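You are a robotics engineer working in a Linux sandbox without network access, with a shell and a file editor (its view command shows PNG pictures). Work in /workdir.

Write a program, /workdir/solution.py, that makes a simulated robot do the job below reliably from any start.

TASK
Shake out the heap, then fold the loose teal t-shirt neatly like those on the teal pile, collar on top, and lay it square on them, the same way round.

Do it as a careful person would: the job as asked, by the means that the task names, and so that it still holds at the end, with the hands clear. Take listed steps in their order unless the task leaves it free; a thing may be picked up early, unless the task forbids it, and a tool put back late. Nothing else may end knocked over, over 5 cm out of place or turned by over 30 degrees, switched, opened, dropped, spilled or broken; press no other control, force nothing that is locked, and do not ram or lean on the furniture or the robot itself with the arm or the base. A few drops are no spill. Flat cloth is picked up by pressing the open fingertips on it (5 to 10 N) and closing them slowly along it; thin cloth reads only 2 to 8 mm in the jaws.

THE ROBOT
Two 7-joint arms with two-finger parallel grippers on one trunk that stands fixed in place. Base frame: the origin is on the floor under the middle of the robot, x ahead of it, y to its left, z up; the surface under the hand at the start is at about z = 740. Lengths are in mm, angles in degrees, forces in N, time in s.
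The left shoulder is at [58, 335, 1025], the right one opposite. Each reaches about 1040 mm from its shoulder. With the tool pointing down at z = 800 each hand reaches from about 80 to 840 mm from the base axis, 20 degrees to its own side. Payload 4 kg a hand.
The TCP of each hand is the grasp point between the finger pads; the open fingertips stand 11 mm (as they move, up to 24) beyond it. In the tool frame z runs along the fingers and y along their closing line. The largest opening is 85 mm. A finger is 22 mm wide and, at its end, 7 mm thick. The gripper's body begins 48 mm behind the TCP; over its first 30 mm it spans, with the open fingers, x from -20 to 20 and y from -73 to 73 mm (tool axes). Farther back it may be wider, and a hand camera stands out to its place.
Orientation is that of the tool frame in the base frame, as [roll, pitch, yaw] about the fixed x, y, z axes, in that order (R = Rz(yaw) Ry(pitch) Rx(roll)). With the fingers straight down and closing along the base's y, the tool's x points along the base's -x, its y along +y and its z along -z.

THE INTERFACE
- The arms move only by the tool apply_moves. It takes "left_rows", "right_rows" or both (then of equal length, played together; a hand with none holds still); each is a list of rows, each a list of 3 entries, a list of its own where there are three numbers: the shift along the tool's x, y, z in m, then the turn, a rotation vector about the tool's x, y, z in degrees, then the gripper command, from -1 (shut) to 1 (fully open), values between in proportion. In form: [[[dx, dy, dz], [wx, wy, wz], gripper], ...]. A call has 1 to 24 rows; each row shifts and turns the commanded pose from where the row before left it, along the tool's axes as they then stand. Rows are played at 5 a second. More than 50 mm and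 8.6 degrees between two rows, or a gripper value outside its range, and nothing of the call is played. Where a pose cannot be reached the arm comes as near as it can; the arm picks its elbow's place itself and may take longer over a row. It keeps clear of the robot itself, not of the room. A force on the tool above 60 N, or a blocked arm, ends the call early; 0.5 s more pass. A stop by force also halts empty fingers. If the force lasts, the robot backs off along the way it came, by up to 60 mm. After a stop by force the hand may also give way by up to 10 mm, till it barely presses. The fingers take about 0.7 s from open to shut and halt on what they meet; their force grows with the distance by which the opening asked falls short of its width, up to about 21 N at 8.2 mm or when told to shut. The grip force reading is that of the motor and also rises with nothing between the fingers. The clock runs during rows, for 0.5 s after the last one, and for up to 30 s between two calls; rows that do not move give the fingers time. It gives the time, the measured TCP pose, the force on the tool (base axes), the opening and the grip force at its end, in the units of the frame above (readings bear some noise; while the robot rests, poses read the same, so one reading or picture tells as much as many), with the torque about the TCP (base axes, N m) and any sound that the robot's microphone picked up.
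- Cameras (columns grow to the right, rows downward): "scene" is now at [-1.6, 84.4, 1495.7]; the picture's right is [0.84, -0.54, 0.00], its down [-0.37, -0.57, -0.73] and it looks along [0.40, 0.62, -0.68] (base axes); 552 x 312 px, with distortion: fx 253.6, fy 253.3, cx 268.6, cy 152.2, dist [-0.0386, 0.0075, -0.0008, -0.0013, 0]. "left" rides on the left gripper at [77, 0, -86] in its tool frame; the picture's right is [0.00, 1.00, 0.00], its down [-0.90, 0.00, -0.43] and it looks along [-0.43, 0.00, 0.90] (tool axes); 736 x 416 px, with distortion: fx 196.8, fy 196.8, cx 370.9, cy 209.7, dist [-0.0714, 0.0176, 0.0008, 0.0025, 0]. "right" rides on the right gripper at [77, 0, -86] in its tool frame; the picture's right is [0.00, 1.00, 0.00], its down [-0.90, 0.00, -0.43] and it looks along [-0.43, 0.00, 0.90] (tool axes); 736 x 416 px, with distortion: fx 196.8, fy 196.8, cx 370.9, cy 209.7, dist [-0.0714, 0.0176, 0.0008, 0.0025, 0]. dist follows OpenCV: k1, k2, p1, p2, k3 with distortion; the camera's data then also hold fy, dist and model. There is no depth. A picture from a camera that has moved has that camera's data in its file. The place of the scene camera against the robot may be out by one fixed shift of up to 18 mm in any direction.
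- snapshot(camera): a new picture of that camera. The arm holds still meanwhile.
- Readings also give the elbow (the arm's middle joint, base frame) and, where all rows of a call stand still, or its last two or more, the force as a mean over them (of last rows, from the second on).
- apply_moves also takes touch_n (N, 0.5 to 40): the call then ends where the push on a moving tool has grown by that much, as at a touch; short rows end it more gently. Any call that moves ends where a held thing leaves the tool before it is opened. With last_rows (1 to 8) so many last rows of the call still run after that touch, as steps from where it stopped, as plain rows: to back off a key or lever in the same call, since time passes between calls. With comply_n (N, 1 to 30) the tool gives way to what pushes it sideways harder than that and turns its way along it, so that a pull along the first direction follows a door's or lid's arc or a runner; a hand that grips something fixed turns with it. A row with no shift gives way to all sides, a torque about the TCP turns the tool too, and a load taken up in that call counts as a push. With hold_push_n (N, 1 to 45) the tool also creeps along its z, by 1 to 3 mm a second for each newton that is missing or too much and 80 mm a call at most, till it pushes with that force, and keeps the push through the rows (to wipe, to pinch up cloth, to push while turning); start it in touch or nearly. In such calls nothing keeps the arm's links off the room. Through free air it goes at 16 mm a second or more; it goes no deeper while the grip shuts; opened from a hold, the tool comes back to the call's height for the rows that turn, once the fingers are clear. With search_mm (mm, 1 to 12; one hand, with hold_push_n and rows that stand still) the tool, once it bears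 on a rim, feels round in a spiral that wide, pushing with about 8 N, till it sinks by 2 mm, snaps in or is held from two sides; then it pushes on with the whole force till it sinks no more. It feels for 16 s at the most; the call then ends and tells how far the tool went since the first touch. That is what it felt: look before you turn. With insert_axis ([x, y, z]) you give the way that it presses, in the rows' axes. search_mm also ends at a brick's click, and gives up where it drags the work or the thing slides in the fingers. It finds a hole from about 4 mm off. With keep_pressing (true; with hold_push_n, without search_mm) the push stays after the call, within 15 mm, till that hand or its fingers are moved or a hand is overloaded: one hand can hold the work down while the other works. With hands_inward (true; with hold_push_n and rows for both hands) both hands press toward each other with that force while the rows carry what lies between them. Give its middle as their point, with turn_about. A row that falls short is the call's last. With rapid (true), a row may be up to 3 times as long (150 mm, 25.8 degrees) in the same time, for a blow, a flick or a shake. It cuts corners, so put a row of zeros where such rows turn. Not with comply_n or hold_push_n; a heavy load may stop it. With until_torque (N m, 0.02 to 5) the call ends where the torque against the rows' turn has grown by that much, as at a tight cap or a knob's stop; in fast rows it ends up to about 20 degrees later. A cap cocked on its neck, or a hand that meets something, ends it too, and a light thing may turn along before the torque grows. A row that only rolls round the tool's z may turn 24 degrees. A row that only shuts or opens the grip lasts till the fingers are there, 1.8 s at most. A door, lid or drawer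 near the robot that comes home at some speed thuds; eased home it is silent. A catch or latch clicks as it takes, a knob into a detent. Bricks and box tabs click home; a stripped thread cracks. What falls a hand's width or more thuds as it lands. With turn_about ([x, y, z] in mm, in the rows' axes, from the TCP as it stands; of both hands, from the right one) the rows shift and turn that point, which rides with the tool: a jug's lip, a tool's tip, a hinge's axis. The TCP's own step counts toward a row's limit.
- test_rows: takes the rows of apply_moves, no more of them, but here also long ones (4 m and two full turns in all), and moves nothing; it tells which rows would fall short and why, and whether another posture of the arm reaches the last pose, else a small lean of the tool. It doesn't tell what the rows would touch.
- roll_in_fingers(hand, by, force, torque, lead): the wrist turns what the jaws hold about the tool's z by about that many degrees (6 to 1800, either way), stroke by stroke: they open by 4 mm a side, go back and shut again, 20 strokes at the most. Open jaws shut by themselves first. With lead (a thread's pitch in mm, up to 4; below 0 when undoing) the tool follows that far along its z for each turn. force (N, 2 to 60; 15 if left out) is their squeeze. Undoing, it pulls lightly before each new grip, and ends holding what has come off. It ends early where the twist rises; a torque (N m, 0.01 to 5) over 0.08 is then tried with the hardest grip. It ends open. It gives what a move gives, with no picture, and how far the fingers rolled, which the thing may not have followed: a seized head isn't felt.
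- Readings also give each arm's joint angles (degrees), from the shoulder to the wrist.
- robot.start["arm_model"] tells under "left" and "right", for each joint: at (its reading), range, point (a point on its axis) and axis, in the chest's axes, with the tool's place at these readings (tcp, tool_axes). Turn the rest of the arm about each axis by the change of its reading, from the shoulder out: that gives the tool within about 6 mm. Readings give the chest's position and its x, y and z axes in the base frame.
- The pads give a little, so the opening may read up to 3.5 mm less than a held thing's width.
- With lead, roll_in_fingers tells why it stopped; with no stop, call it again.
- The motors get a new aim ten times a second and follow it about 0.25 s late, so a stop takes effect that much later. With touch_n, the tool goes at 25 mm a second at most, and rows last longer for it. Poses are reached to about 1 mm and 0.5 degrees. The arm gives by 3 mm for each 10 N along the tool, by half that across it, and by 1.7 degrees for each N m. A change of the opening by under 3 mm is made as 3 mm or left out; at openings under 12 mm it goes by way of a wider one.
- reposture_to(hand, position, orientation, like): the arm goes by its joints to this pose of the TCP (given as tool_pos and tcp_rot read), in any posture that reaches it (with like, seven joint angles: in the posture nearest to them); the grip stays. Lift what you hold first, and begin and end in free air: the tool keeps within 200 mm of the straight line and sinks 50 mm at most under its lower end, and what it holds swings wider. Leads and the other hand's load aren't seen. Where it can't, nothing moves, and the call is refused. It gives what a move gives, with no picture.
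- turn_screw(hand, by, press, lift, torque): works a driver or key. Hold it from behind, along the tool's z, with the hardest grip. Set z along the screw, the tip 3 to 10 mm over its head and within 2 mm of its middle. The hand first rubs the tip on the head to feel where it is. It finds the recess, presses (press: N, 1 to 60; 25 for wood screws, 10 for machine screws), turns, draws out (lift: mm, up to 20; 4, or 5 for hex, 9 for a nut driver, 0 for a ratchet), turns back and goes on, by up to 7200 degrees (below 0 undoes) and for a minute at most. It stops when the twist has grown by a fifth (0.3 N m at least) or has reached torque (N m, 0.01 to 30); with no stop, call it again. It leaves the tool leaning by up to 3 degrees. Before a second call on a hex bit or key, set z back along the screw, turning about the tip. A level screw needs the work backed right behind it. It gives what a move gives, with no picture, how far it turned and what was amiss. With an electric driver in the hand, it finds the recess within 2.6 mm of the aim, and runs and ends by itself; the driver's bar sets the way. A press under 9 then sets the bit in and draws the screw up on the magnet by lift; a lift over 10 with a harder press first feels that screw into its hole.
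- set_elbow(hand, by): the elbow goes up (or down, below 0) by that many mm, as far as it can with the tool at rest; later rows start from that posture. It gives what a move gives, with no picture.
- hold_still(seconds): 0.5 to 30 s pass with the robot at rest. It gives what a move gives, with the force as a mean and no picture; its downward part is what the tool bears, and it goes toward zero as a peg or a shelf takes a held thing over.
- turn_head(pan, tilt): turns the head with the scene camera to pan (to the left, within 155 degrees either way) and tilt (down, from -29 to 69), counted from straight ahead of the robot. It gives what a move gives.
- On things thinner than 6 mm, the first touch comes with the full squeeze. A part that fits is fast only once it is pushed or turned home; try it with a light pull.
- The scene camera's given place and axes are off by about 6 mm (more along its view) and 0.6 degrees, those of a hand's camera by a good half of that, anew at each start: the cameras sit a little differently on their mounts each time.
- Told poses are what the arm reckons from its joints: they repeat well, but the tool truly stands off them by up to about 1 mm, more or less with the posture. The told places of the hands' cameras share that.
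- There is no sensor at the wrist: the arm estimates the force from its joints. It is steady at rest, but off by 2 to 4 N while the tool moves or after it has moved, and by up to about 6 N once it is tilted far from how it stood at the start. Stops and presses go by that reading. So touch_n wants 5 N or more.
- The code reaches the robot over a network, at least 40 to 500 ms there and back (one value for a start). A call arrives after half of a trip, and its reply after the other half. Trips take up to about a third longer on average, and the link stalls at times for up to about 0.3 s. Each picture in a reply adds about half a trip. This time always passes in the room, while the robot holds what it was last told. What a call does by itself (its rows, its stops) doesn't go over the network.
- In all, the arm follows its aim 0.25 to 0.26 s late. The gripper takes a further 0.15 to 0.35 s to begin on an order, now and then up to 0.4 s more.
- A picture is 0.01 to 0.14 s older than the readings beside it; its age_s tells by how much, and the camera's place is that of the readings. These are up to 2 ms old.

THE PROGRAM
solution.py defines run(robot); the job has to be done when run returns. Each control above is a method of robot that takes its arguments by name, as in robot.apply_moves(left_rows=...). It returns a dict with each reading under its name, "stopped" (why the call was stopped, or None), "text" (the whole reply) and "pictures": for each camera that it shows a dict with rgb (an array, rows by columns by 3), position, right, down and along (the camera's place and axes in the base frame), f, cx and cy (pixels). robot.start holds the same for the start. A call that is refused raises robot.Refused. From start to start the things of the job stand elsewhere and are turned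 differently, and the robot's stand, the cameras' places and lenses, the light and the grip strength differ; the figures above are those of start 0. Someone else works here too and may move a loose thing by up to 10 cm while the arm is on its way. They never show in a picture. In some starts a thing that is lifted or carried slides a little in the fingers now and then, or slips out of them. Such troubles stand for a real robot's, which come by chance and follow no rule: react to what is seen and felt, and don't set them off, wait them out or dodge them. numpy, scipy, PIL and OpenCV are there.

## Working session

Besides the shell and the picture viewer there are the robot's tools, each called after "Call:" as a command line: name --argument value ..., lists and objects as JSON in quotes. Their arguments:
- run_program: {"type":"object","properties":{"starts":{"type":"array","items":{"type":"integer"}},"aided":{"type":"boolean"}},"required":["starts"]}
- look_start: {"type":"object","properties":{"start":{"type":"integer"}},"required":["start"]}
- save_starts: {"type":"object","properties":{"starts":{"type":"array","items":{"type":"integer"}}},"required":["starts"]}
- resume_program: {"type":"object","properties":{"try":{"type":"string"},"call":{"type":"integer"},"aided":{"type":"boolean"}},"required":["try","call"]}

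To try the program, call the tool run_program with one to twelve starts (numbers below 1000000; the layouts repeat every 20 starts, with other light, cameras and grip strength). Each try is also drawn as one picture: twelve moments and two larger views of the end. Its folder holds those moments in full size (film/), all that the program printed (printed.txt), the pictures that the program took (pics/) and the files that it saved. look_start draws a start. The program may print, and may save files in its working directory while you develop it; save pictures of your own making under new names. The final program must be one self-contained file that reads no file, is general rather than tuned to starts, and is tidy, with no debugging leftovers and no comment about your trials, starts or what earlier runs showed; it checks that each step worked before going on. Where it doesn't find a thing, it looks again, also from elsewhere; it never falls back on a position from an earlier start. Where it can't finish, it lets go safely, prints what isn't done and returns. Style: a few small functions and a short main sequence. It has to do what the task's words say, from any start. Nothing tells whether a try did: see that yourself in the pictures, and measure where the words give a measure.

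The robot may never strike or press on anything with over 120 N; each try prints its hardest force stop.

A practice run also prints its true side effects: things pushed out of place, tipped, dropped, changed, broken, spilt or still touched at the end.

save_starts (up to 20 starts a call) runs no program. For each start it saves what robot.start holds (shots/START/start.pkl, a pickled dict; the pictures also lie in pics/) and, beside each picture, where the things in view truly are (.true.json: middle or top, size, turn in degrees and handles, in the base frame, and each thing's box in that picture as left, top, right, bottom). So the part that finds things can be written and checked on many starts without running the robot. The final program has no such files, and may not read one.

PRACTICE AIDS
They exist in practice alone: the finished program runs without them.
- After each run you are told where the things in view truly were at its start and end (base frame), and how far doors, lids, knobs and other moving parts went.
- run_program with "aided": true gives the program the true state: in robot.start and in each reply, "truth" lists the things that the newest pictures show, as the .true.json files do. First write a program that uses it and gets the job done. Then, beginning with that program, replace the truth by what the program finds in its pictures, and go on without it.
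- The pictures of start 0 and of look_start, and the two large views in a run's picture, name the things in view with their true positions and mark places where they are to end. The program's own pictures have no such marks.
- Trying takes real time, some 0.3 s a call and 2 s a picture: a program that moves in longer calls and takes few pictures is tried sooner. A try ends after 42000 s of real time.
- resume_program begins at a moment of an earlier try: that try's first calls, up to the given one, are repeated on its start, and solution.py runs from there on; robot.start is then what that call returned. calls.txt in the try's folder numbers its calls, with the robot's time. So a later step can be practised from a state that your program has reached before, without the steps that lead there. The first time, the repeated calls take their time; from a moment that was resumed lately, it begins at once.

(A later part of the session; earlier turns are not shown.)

```bash
cd /workdir; ls dev runs; wc -l dev/*.py
```

```text
dev:
cloth.py
exp1.py
exp2.py
exp3.py
fake.py
geo.py
jit.py
kin.py
ov.py
ov0.jpg
ov1.jpg
ov2.jpg
ov3.jpg
par.log
rig.py
t.jpg
t1.py

runs:
002_start1
003_start0
004_start0
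004_start1
004_start10
004_start11
004_start2
004_start3
004_start4
004_start5
004_start6
004_start7
004_start8
004_start9
005_start5
006_start0
007_start0
007_start1
007_start10
007_start11
007_start2
007_start3
007_start4
007_start5
007_start6
007_start7
007_start8
007_start9
  206 dev/cloth.py
   61 dev/exp1.py
   25 dev/exp2.py
   79 dev/exp3.py
   36 dev/fake.py
   32 dev/geo.py
  129 dev/jit.py
   49 dev/kin.py
   18 dev/ov.py
   82 dev/rig.py
   12 dev/t1.py
  729 total
```

```bash
cd /workdir/dev; cat jit.py cloth.py t1.py
```

```text
"""Tiny compiler: a Python subset -> x86-64. Types: int, and float4 (scalars are broadcast).
Annotations: V = (n,4) float32 array, F = float32 array, I = int64 array, int, float."""
import ast, inspect, textwrap, mmap, ctypes, struct, numpy as np
V, F, I = 'V', 'F', 'I'
G = [0, 1, 2, 6, 8, 9, 10, 11]
class C:
    def __init__(s, fn):
        t = ast.parse(textwrap.dedent(inspect.getsource(fn))).body[0]
        s.g = fn.__globals__; s.b = bytearray(); s.slot = {}; s.ty = {}; s.const = {}; s.lab = []; s.fix = []; s.loops = []
        s.args = [(a.arg, a.annotation.id) for a in t.args.args]
        for n, k in s.args: s.var(n); s.ty[n] = k
        s.end = s.new(); s.block(t.body); s.here(s.end); s.b += b'\xc3'
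        for at, l in s.fix: s.b[at:at + 4] = struct.pack('<i', s.lab[l] - at - 4)
        s.m = mmap.mmap(-1, len(s.b) + 16, prot=7); s.m.write(bytes(s.b))
        s.f = ctypes.CFUNCTYPE(ctypes.c_int64, ctypes.c_void_p)(ctypes.addressof(ctypes.c_char.from_buffer(s.m)))
        s.mem = np.zeros((len(s.slot) + 1, 4), np.float32); s.im = s.mem.view(np.int64)
        for v, k in s.const.items(): s.mem[s.slot[k]] = v
    def __call__(s, *a):
        assert len(a) == len(s.args)
        for i, ((n, k), v) in enumerate(zip(s.args, a)):
            if k == 'int': s.im[i, 0] = v
            elif k == 'float': s.mem[i] = v
            else:
                assert v.flags.c_contiguous and v.dtype == (np.int64 if k == 'I' else np.float32), n
                s.im[i, 0] = v.ctypes.data
        return s.f(s.mem.ctypes.data)
    def var(s, n): return ('m', 7, 16 * s.slot.setdefault(n, len(s.slot)))
    def cst(s, v): s.const[v] = 'c%r' % (v,); return s.var(s.const[v])
    def new(s): s.lab.append(None); return len(s.lab) - 1
    def here(s, l): s.lab[l] = len(s.b)
    def jmp(s, l, cc=None): s.b += b'\xe9' if cc is None else bytes([15, 0x80 + cc]); s.fix.append((len(s.b), l)); s.b += b'\0' * 4
    def rm(s, r, m):
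        if isinstance(m, int): return m >> 3, bytes([0xc0 | (r & 7) << 3 | m & 7])
        return m[1] >> 3, bytes([0x80 | (r & 7) << 3 | m[1] & 7]) + struct.pack('<i', m[2])
    def op(s, code, r, m, imm=b''):
        B, t = s.rm(r, m); s.b += bytes([0x48 | (r >> 3) << 2 | B]) + bytes(code) + t + imm
    def vx(s, code, r, v, m, pp=0, mp=1, w=0, imm=None):
        B, t = s.rm(r, m); s.b += bytes([0xc4, (~(r >> 3) & 1) << 7 | 0x40 | (~B & 1) << 5 | mp, w << 7 | (~v & 15) << 3 | pp, code]) + t + (b'' if imm is None else bytes([imm]))
    def lit(s, n):
        if isinstance(n, ast.Constant): return n.value
        if isinstance(n, ast.Name) and n.id not in s.ty: return s.g[n.id]
    def isint(s, n):
        if s.lit(n) is not None: return isinstance(s.lit(n), int)
        if isinstance(n, ast.Name): return s.ty[n.id] == 'int'
        if isinstance(n, ast.Subscript): return s.ty[n.value.id] == 'I'
        if isinstance(n, ast.BinOp): return s.isint(n.left) and s.isint(n.right)
        if isinstance(n, ast.UnaryOp): return s.isint(n.operand)
        if isinstance(n, ast.Call): return n.func.id == 'int'
        return False
    def addr(s, n, i, x):
        s.iex(n.slice, i, x); s.op([0xc1], 4, G[i], bytes([{'V': 4, 'F': 2, 'I': 3}[s.ty[n.value.id]]])); s.op([3], G[i], s.var(n.value.id)); return ('m', G[i], 0)
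    def iex(s, n, i, x):
        r = G[i]; assert s.isint(n), ast.unparse(n)
        if s.lit(n) is not None: s.op([0xc7], 0, r, struct.pack('<i', s.lit(n)))
        elif isinstance(n, ast.Name): s.op([0x8b], r, s.var(n.id))
        elif isinstance(n, ast.Subscript): s.op([0x8b], r, s.addr(n, i, x))
        elif isinstance(n, ast.UnaryOp): s.iex(n.operand, i, x); s.op([0xf7], 3, r)
        elif isinstance(n, ast.Call): s.fex(n.args[0], i, x); s.vx(0x2c, r, 0, x, pp=2, w=1)
        else:
            s.iex(n.left, i, x); s.iex(n.right, i + 1, x)
            s.op({ast.Add: [3], ast.Sub: [0x2b], ast.Mult: [15, 0xaf], ast.BitAnd: [0x23]}[type(n.op)], r, G[i + 1])
    def opnd(s, n, i, x):
        if s.lit(n) is not None: return s.cst(float(s.lit(n)))
        if isinstance(n, ast.Name) and s.ty[n.id] == 'float': return s.var(n.id)
        s.fex(n, i, x); return x
    def fex(s, n, i, x):
        perm = lambda d, m, k: s.vx(4, d, 0, m, pp=1, mp=3, imm=k)
        if s.lit(n) is not None: s.vx(0x10, x, 0, s.cst(float(s.lit(n))))
        elif s.isint(n): s.iex(n, i, x); s.vx(0x57, x, x, x); s.vx(0x2a, x, x, G[i], pp=2, w=1); perm(x, x, 0)
        elif isinstance(n, ast.Name): s.vx(0x10, x, 0, s.var(n.id))
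        elif isinstance(n, ast.Subscript):
            m = s.addr(n, i, x); s.vx(0x10, x, 0, m) if s.ty[n.value.id] == 'V' else s.vx(0x18, x, 0, m, pp=1, mp=2)
        elif isinstance(n, ast.Attribute): perm(x, s.opnd(n.value, i, x), 0x55 * 'xyzw'.index(n.attr))
        elif isinstance(n, ast.UnaryOp): s.fex(n.operand, i, x); s.vx(0x59, x, x, s.cst(-1.))
        elif isinstance(n, ast.Tuple): s.vx(0x10, x, 0, s.cst(tuple(float(ast.literal_eval(e)) for e in n.elts)))
        elif isinstance(n, ast.BinOp): s.fex(n.left, i, x); s.vx({ast.Add: 0x58, ast.Sub: 0x5c, ast.Mult: 0x59, ast.Div: 0x5e}[type(n.op)], x, x, s.opnd(n.right, i, x + 1))
        else:
            f = n.func.id; s.fex(n.args[0], i, x)
            if f == 'sqrt': s.vx(0x51, x, 0, x)
            elif f == 'abs': s.vx(0x59, x + 1, x, s.cst(-1.)); s.vx(0x5f, x, x, x + 1)
            elif f in ('min', 'max'): s.vx(0x5d if f == 'min' else 0x5f, x, x, s.opnd(n.args[1], i, x + 1))
            elif f == 'dot':
                s.vx(0x59, x, x, s.opnd(n.args[1], i, x + 1))
                for k in (0xb1, 0x4e): perm(x + 1, x, k); s.vx(0x58, x, x, x + 1)
            elif f == 'cross':
                s.fex(n.args[1], i, x + 1); perm(x + 2, x, 0xc9); perm(x + 3, x + 1, 0xc9)
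                s.vx(0x59, x, x, x + 3); s.vx(0x59, x + 2, x + 2, x + 1); s.vx(0x5c, x, x, x + 2); perm(x, x, 0xc9)
            else: assert f == 'float', f
    def cond(s, n, l, want):
        if isinstance(n, ast.BoolOp):
            if isinstance(n.op, ast.Or) == want:
                for v in n.values: s.cond(v, l, want)
            else:
                k = s.new()
                for v in n.values[:-1]: s.cond(v, k, not want)
                s.cond(n.values[-1], l, want); s.here(k)
            return
        a, b, o = n.left, n.comparators[0], type(n.ops[0]).__name__; assert len(n.ops) == 1
        if s.isint(a) and s.isint(b):
            s.iex(a, 0, 0); s.iex(b, 1, 0); s.op([0x3b], 0, 1); cc = dict(Eq=4, NotEq=5, Lt=12, GtE=13, LtE=14, Gt=15)[o]
        else:
            s.fex(a, 0, 0); s.vx(0x2f, 0, 0, s.opnd(b, 0, 1)); cc = dict(Eq=4, NotEq=5, Lt=2, GtE=3, LtE=6, Gt=7)[o]
        s.jmp(l, cc if want else cc ^ 1)
    def assign(s, t, v):
        if isinstance(t, ast.Name):
            k = s.ty.get(t.id) or ('int' if s.isint(v) else 'float')
            s.iex(v, 0, 0) if k == 'int' else s.fex(v, 0, 0)
            s.ty[t.id] = k; s.op([0x89], 0, s.var(t.id)) if k == 'int' else s.vx(0x11, 0, 0, s.var(t.id))
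        elif s.ty[t.value.id] == 'I': s.iex(v, 0, 0); s.op([0x89], 0, s.addr(t, 1, 0))
        else: s.fex(v, 0, 0); s.vx(0x11, 0, 0, s.addr(t, 0, 1), pp=0 if s.ty[t.value.id] == 'V' else 2)
    def block(s, body):
        for n in body:
            if isinstance(n, ast.Assign): s.assign(n.targets[0], n.value)
            elif isinstance(n, ast.AugAssign): s.assign(n.target, ast.BinOp(n.target, n.op, n.value))
            elif isinstance(n, ast.If):
                a, b = s.new(), s.new(); s.cond(n.test, a, False); s.block(n.body)
                if n.orelse: s.jmp(b)
                s.here(a); s.block(n.orelse); s.here(b)
            elif isinstance(n, ast.For):
                r = n.iter.args; hi = ast.Name('hi%d' % len(s.lab)); a, c, e = s.new(), s.new(), s.new()
                s.assign(hi, r[-1]); s.assign(n.target, r[0] if len(r) > 1 else ast.Constant(0))
                s.here(a); s.cond(ast.Compare(n.target, [ast.Lt()], [hi]), e, False)
                s.loops.append((c, e)); s.block(n.body); s.loops.pop()
                s.here(c); s.op([0xff], 0, s.var(n.target.id)); s.jmp(a); s.here(e)
            elif isinstance(n, ast.Continue): s.jmp(s.loops[-1][0])
            elif isinstance(n, ast.Break): s.jmp(s.loops[-1][1])
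            elif isinstance(n, ast.Return): s.iex(n.value, 0, 0); s.jmp(s.end)
            else: assert isinstance(n, (ast.Expr, ast.Pass)), n
jit = C
import numpy as np, cv2
from scipy.spatial import Delaunay
from jit import jit, V, F, I
f32 = np.float32
H = 1.7; CELL = 26.0; NH = 8191
HALF = [(0, 0), (175, 0), (172, 288), (210, 275), (243, 385), (135, 438), (57, 480), (30, 470), (0, 467)]
SEAM = [0, 1, 1, 0, 1, 1, 0, 0]
def mesh(d=17.):
    B = []; seam = []
    for k in range(8):
        a, b = np.array(HALF[k], float), np.array(HALF[k + 1], float); n = max(1, round(np.linalg.norm(b - a) / d))
        for i in range(n): B.append(a + (b - a) * i / n); seam.append(SEAM[k] or (i == 0 and k and SEAM[k - 1]))
    B.append(np.array(HALF[-1], float)); seam.append(0)
    B = np.array(B + [p * [-1, 1] for p in B[-2:0:-1]]); seam = np.array(seam + seam[-2:0:-1], bool)
    poly = B.astype(f32); ins = lambda p: cv2.pointPolygonTest(poly, (float(p[0]), float(p[1])), True)
    rs = np.random.RandomState(0)
    Q = np.array([(x + (j % 2) * d / 2, y) for j, y in enumerate(np.arange(d * .866, 480, d * .866)) for x in np.arange(-15, 16) * d])
    Q = Q[[ins(p) > d * .55 for p in Q]]; Q += rs.randn(*Q.shape) * 1.2
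    U = np.vstack([B, Q]); seam = np.r_[seam, np.zeros(len(Q), bool)]; T = Delaunay(U).simplices
    e1, e2 = U[T[:, 1]] - U[T[:, 0]], U[T[:, 2]] - U[T[:, 0]]; ar = e1[:, 0] * e2[:, 1] - e1[:, 1] * e2[:, 0]
    T[ar < 0] = T[ar < 0][:, ::-1]; T = T[(abs(ar) > 20) & np.array([ins(U[t].mean(0)) > 0 for t in T])]
    back = np.where(seam, np.arange(len(U)), len(U) + np.cumsum(~seam) - 1)
    c = U[T].mean(1); TF = T[((c[:, 0] / 50) ** 2 + ((c[:, 1] - 482) / 50) ** 2 > 1)]; TB = back[T[~seam[T].all(1)]][:, ::-1]
    side = np.r_[np.where(seam, 0, 1), -np.ones((~seam).sum(), int)]; U = np.vstack([U, U[~seam]])
    T = np.vstack([TF, TB]); face = np.r_[np.ones(len(TF), int), -np.ones(len(TB), int)]
    used = np.unique(T); m = np.zeros(len(U), int); m[used] = np.arange(len(used))
    return U[used], side[used], m[T], face

@jit
def broad(x: V, E: I, ne: int, T: I, nt: int, n: int, rest: V, mid: V, rmid: V, key: I, head: I, order: I, out: I, mg: float):
    m = 0
    for mode in range(2):
        cnt = nt
        if mode == 1: cnt = ne
        for k in range(NH + 3): head[k] = 0
        for k in range(cnt):
            if mode == 0:
                p = (x[T[3 * k]] + x[T[3 * k + 1]] + x[T[3 * k + 2]]) / 3.; rmid[k] = (rest[T[3 * k]] + rest[T[3 * k + 1]] + rest[T[3 * k + 2]]) / 3.
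            else:
                p = (x[E[2 * k]] + x[E[2 * k + 1]]) * .5; rmid[k] = (rest[E[2 * k]] + rest[E[2 * k + 1]]) * .5
            mid[k] = p; q = p / CELL + 200.
            h = (int(q.x) * 929 + int(q.y) * 31 + int(q.z)) & NH; key[k] = h; head[h] += 1
        for k in range(NH + 2): head[k + 1] += head[k]
        for k in range(cnt):
            head[key[k]] -= 1; order[head[key[k]]] = k
        if mode == 0: cnt = n
        for i in range(cnt):
            if mode == 0:
                p = x[i]; r = rest[i]; lim = (11. + mg) * (11. + mg); near = 330.
            else:
                p = mid[i]; r = rmid[i]; a = E[2 * i]; b = E[2 * i + 1]; lim = (17. + mg * .6) * (17. + mg * .6); near = 480.
            q = p / CELL + 200.; h0 = int(q.x) * 929 + int(q.y) * 31 + int(q.z)
            for dx in range(-1, 2):
                for dy in range(-1, 2):
                    for dz in range(-1, 2):
                        h = (h0 + dx * 929 + dy * 31 + dz) & NH
                        for o in range(head[h], head[h + 1]):
                            k = order[o]
                            if mode == 1 and k <= i: continue
                            d = mid[k] - p
                            if dot(d, d) > lim: continue
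                            d = rmid[k] - r
                            if dot(d, d) < near or m > 399000: continue
                            if mode == 0:
                                a = T[3 * k]; b = T[3 * k + 1]; c = T[3 * k + 2]
                                if a == i or b == i or c == i: continue
                                nn = cross(x[b] - x[a], x[c] - x[a]); s = dot(nn, p - x[a])
                                if s * s > mg * mg * dot(nn, nn): continue
                                out[5 * m] = 0; out[5 * m + 1] = i; out[5 * m + 2] = a; out[5 * m + 3] = b; out[5 * m + 4] = c; m += 1
                            else:
                                c = E[2 * k]; e = E[2 * k + 1]
                                if a == c or a == e or b == c or b == e: continue
                                u = x[b] - x[a]; w = x[e] - x[c]; d = x[a] - x[c]
                                uu = dot(u, u); ww = dot(w, w); uw = dot(u, w); ud = dot(u, d); wd = dot(w, d)
                                s = min(max((uw * wd - ud * ww) / (uu * ww - uw * uw + 1.), 0.), 1.); t = min(max((uw * s + wd) / ww, 0.), 1.); s = min(max((uw * t - ud) / uu, 0.), 1.)
                                d = d + u * s - w * t
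                                if dot(d, d) > mg * mg: continue
                                out[5 * m] = 1; out[5 * m + 1] = a; out[5 * m + 2] = b; out[5 * m + 3] = c; out[5 * m + 4] = e; m += 1
    return m

@jit
def advance(x: V, v: V, xp: V, w: F, goal: V, n: int, E: I, L: F, ne: int, Bi: I, Bk: V, Ba: F, nb: int, pr: I, npr: int, ci: I, cw: V, cn: V, box: V, blocks: int, sub: int, dt: float, drag: float, mut: float, muc: float):
    total = blocks * sub; done = 0; m = 0
    for blk in range(blocks):
        m = 0
        for k in range(npr):
            a = pr[5 * k + 1]; b = pr[5 * k + 2]; c = pr[5 * k + 3]; e = pr[5 * k + 4]
            if pr[5 * k] == 0:
                u = x[c] - x[b]; q = x[e] - x[b]; d = x[a] - x[b]
                uu = dot(u, u); qq = dot(q, q); uq = dot(u, q); ud = dot(u, d); qd = dot(q, d); den = 1. / (uu * qq - uq * uq + .01)
                s = (qq * ud - uq * qd) * den; t = (uu * qd - uq * ud) * den
                if s < -.1 or t < -.1 or s + t > 1.1: continue
                wt = (1, 0, 0, 0) - (0, 1, 0, 0) * (1. - s - t) - (0, 0, 1, 0) * s - (0, 0, 0, 1) * t
            else:
                u = x[b] - x[a]; q = x[e] - x[c]; d = x[a] - x[c]
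                uu = dot(u, u); qq = dot(q, q); uq = dot(u, q); ud = dot(u, d); qd = dot(q, d); den = uu * qq - uq * uq
                if den < .03 * uu * qq: continue
                s = (uq * qd - ud * qq) / den; t = (uu * qd - uq * ud) / den
                if s < -.03 or s > 1.03 or t < -.03 or t > 1.03: continue
                wt = (1, 0, 0, 0) * (1. - s) + (0, 1, 0, 0) * s - (0, 0, 1, 0) * (1. - t) - (0, 0, 0, 1) * t
            nn = cross(u, q); nn = nn / sqrt(dot(nn, nn) + 1e-6); gap = dot(nn, d)
            if gap < 0.:
                nn = -nn; gap = -gap
            rv = dot(nn, v[a] * wt.x + v[b] * wt.y + v[c] * wt.z + v[e] * wt.w)
            if gap + min(rv, 0.) * dt * sub * 1.5 > H + 1.2 or m > 199000: continue
            ms = w[a] * wt.x * wt.x + w[b] * wt.y * wt.y + w[c] * wt.z * wt.z + w[e] * wt.w * wt.w
            if ms < .12: continue
            ci[4 * m] = a; ci[4 * m + 1] = b; ci[4 * m + 2] = c; ci[4 * m + 3] = e; cw[m] = wt; cn[2 * m] = nn; cn[2 * m + 1] = (1, 0, 0, 0) / ms + (0, 1, 0, 0) * min(H, gap + .15); m += 1
        for st in range(sub):
            for i in range(n):
                xp[i] = x[i]
                if w[i] > 0.: x[i] += (v[i] * (1. - drag * dt) + (0, 0, -9810, 0) * dt) * dt
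                else: x[i] += (goal[i] - x[i]) / (total - done)
            done += 1
            for k in range(nb):
                a = Bi[4 * k]; b = Bi[4 * k + 1]; c = Bi[4 * k + 2]; e = Bi[4 * k + 3]; wt = Bk[k]; p = x[a]
                d = ((x[b] - p) * wt.y + (x[c] - p) * wt.z + (x[e] - p) * wt.w) * Ba[k]
                p = xp[a]; d = d * 9. - ((xp[b] - p) * wt.y + (xp[c] - p) * wt.z + (xp[e] - p) * wt.w) * (Ba[k] * 8.)
                x[a] -= d * (wt.x * w[a]); x[b] -= d * (wt.y * w[b]); x[c] -= d * (wt.z * w[c]); x[e] -= d * (wt.w * w[e])
            for it in range(2):
                for k in range(ne):
                    a = E[2 * k]; b = E[2 * k + 1]; d = x[a] - x[b]; s = 1. - L[k] / sqrt(dot(d, d) + 1e-6)
                    d = d * (min(max(s, s * .08), .12) / (w[a] + w[b] + .15))
                    x[a] -= d * w[a]; x[b] += d * w[b]
                for k in range(m):
                    a = ci[4 * k]; b = ci[4 * k + 1]; c = ci[4 * k + 2]; e = ci[4 * k + 3]; wt = cw[k]; nn = cn[2 * k]; p = x[a]
                    d = (x[b] - p) * wt.y + (x[c] - p) * wt.z + (x[e] - p) * wt.w
                    s = cn[2 * k + 1].y - dot(d, nn)
                    if s <= 0.: continue
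                    p = xp[a]; d = d - (xp[b] - p) * wt.y - (xp[c] - p) * wt.z - (xp[e] - p) * wt.w; d = d - nn * dot(d, nn)
                    d = (nn * s - d * min(1., muc * s / sqrt(dot(d, d) + 1e-12))) * cn[2 * k + 1].x
                    x[a] += d * (wt.x * w[a]); x[b] += d * (wt.y * w[b]); x[c] += d * (wt.z * w[c]); x[e] += d * (wt.w * w[e])
                for i in range(n):
                    p = x[i]
                    if p.z > 784. or w[i] == 0.: continue
                    for j in range(2):
                        d = p - box[5 * j]; q = (1, 0, 0, 0) * dot(d, box[5 * j + 1]) + (0, 1, 0, 0) * dot(d, box[5 * j + 2]) + d * (0, 0, 1, 0)
                        q = q - min(max(q, -box[5 * j + 3]), box[5 * j + 3]); t = sqrt(dot(q, q) + 1e-12); s = box[5 * j + 4].x - t
                        if s <= 0.: continue
                        nn = (box[5 * j + 1] * q.x + box[5 * j + 2] * q.y + q * (0, 0, 1, 0)) / t
                        d = p - xp[i]; d = d - nn * dot(d, nn)
                        p = p + nn * s - d * min(1., mut * box[5 * j + 4].y * s / sqrt(dot(d, d) + 1e-12))
                    x[i] = p
            for i in range(n): v[i] = min(max((x[i] - xp[i]) / dt, -1500.), 1500.)
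    return m

@jit
def raster(p: V, A: V, Bq: V, T: I, nt: int, W: int, Hh: int, zb: F, oa: V, ob: V):
    for k in range(nt):
        i = T[3 * k]; j = T[3 * k + 1]; l = T[3 * k + 2]; a = p[i]; b = p[j]; c = p[l]
        lo = min(min(a, b), c); hi = max(max(a, b), c)
        if lo.z < 8. or hi.x < 0. or hi.y < 0. or lo.x > float(W) or lo.y > float(Hh): continue
        u = b - a; q = c - a; den = u.x * q.y - u.y * q.x
        if abs(den) < 1e-4: continue
        for y in range(int(max(lo.y, 0.)), int(min(hi.y + 1., float(Hh)))):
            for xx in range(int(max(lo.x, 0.)), int(min(hi.x + 1., float(W)))):
                dx = xx - a.x; dy = y - a.y; s = (dx * q.y - dy * q.x) / den; t = (u.x * dy - u.y * dx) / den
                if s < 0. or t < 0. or s + t > 1.: continue
                z = (a + u * s + q * t).z; o = y * W + xx
                if z < zb[o]:
                    zb[o] = z; r = 1. - s - t
                    oa[o] = A[i] * r + A[j] * s + A[l] * t; ob[o] = Bq[i] * r + Bq[j] * s + Bq[l] * t
    return 0

def pad(a): return np.ascontiguousarray(np.c_[a, np.zeros((len(a), 4 - a.shape[1]))], f32)
class Cloth:
    def __init__(s, bend=14., drag=2.2, mut=.6, muc=.45, dt=1e-3):
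        s.U, s.side, s.T, s.face = mesh(); U = s.U; n = s.n = len(U); s.T = np.ascontiguousarray(s.T, np.int64)
        s.drag, s.mut, s.muc, s.dt = drag, mut, muc, dt
        ed = {}
        for t, f in zip(s.T, s.face):
            for k in range(3): ed.setdefault(tuple(sorted((t[k], t[(k + 1) % 3]))), []).append((t[(k + 2) % 3], f))
        rs = np.random.RandomState(1); keys = list(ed); rs.shuffle(keys)
        s.E = np.array(keys, np.int64); s.L = np.linalg.norm(U[s.E[:, 0]] - U[s.E[:, 1]], axis=1).astype(f32)
        cot = lambda a, b: a @ b / abs(a[0] * b[1] - a[1] * b[0]); Bi, Bk, Ba = [], [], []
        for a, b in keys:
            for f in (1, -1):
                o = [c for c, g in ed[a, b] if g == f]
                if len(o) != 2: continue
                c, d = o; e = U[b] - U[a]
                c1, c2, c3, c4 = cot(e, U[c] - U[a]), cot(e, U[d] - U[a]), cot(-e, U[c] - U[b]), cot(-e, U[d] - U[b])
                K = np.array([c3 + c4, c1 + c2, -c1 - c3, -c2 - c4]); area = e @ e * (1 / (c1 + c3) + 1 / (c2 + c4)) / 2
                k = 9810 * bend ** 3 / 250 * dt * dt / area; Bi.append([a, b, c, d]); Bk.append(K); Ba.append(k / (1 + 9 * k * K @ K))
        s.Bi, s.Bk, s.Ba = np.array(Bi, np.int64), np.array(Bk, f32), np.array(Ba, f32)
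        s.rest = pad(np.c_[U, s.side * 40.]); s.flat(); s.xp = s.x.copy(); s.w = np.ones(n, f32); s.goal = s.x.copy()
        z = lambda *k, t=f32: np.zeros(k, t); s.mid, s.rmid = z(len(s.E), 4), z(len(s.E), 4)
        s.key, s.head, s.order, s.pr, s.ci = (z(k, t=np.int64) for k in (len(s.E), NH + 4, len(s.E), 2000000, 800000))
        s.cw, s.cn = z(200000, 4), z(400000, 4); s.pile((480, 850), 0)
        s.keys = [int(np.argmin(np.linalg.norm(U - k, axis=1) + (s.side > 0) * .1)) for k in [(-175, 0), (175, 0), (-243, 385), (243, 385), (0, 467)]]
    def flat(s, at=(300, 210), yaw=0, up=-1):
        c, n = np.cos(np.radians(yaw)), np.sin(np.radians(yaw)); u, v = s.U.T; u = -u * up
        s.x = pad(np.c_[at[0] + c * v - n * u, at[1] + n * v + c * u, 742.2 + s.side * up * 1.1]); s.v = s.x * 0
    def pile(s, xy, yaw):
        c, n = np.cos(np.radians(yaw)), np.sin(np.radians(yaw))
        s.box = pad(np.array([[665, 590, 720], [1, 0, 0], [0, 1, 0], [392, 692, 12], [8.9, 1, 0], [*xy, 730], [c, n, 0], [-n, c, 0], [110, 95, 39], [12.9, 1.3, 0]]))
    def step(s, T=.02):
        rel = np.abs(s.v - s.v.mean(0)).max(); mg = float(np.clip(H + 2 + rel * T * .8, 4, 9))
        s.npr = broad(s.x, s.E, len(s.E), s.T, len(s.T), s.n, s.rest, s.mid, s.rmid, s.key, s.head, s.order, s.pr, mg)
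        s.nc = advance(s.x, s.v, s.xp, s.w, s.goal, s.n, s.E, s.L, len(s.E), s.Bi, s.Bk, s.Ba, len(s.Bi), s.pr, s.npr, s.ci, s.cw, s.cn, s.box, round(T / s.dt / 4), 4, s.dt, s.drag, s.mut, s.muc)
    def crossings(s):
        p = s.pr[:5 * s.npr].reshape(-1, 5); from scipy.spatial import cKDTree
        x = s.x[:, :3].astype(float); pairs = cKDTree(x[s.E].mean(1)).sparse_distance_matrix(cKDTree(x[s.T].mean(1)), 16, output_type='ndarray')
        e, t = s.E[pairs['i']], s.T[pairs['j']]; ok = ~(e[:, :, None] == t[:, None, :]).any((1, 2)); e, t = e[ok], t[ok]
        M = np.stack([x[t[:, 1]] - x[t[:, 0]], x[t[:, 2]] - x[t[:, 0]], x[e[:, 0]] - x[e[:, 1]]], -1) + np.eye(3) * 1e-7
        r = np.linalg.solve(M, (x[e[:, 0]] - x[t[:, 0]])[..., None])[..., 0]
        return int(((r > 0).all(1) & (r[:, 0] + r[:, 1] < 1) & (r[:, 2] < 1)).sum())
from cloth import *; import time
c=Cloth(); print(c.n,len(c.T),len(c.E))
def go(i,to,T):
    a=c.x[i].copy(); n=int(T/.02); t=time.time()
    for k in range(n):
        c.goal[i]=a+np.r_[to,0]*(k+1)/n; c.step()
    print('%.2f s/s'%((time.time()-t)/T),c.npr,c.nc,'cross',c.crossings(),'ext',c.x[:,:3].min(0).round(),c.x[:,:3].max(0).round(),'vmax',np.abs(c.v).max().round())
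go([],(0,0,0),.4)
i=np.where(np.linalg.norm(c.U-[175,0],axis=1)<20)[0]; c.w[i]=0
go(i,(200,0,700),2.5); go(i,(0,0,0),2); go(i,(0,0,-640),2.5); c.w[:]=1; go([],(0,0,0),1)
i=np.where(np.linalg.norm(c.U-[-243,385],axis=1)<20)[0]; c.w[i]=0
go(i,(0,0,700),2.5); go(i,(0,0,0),2)
```

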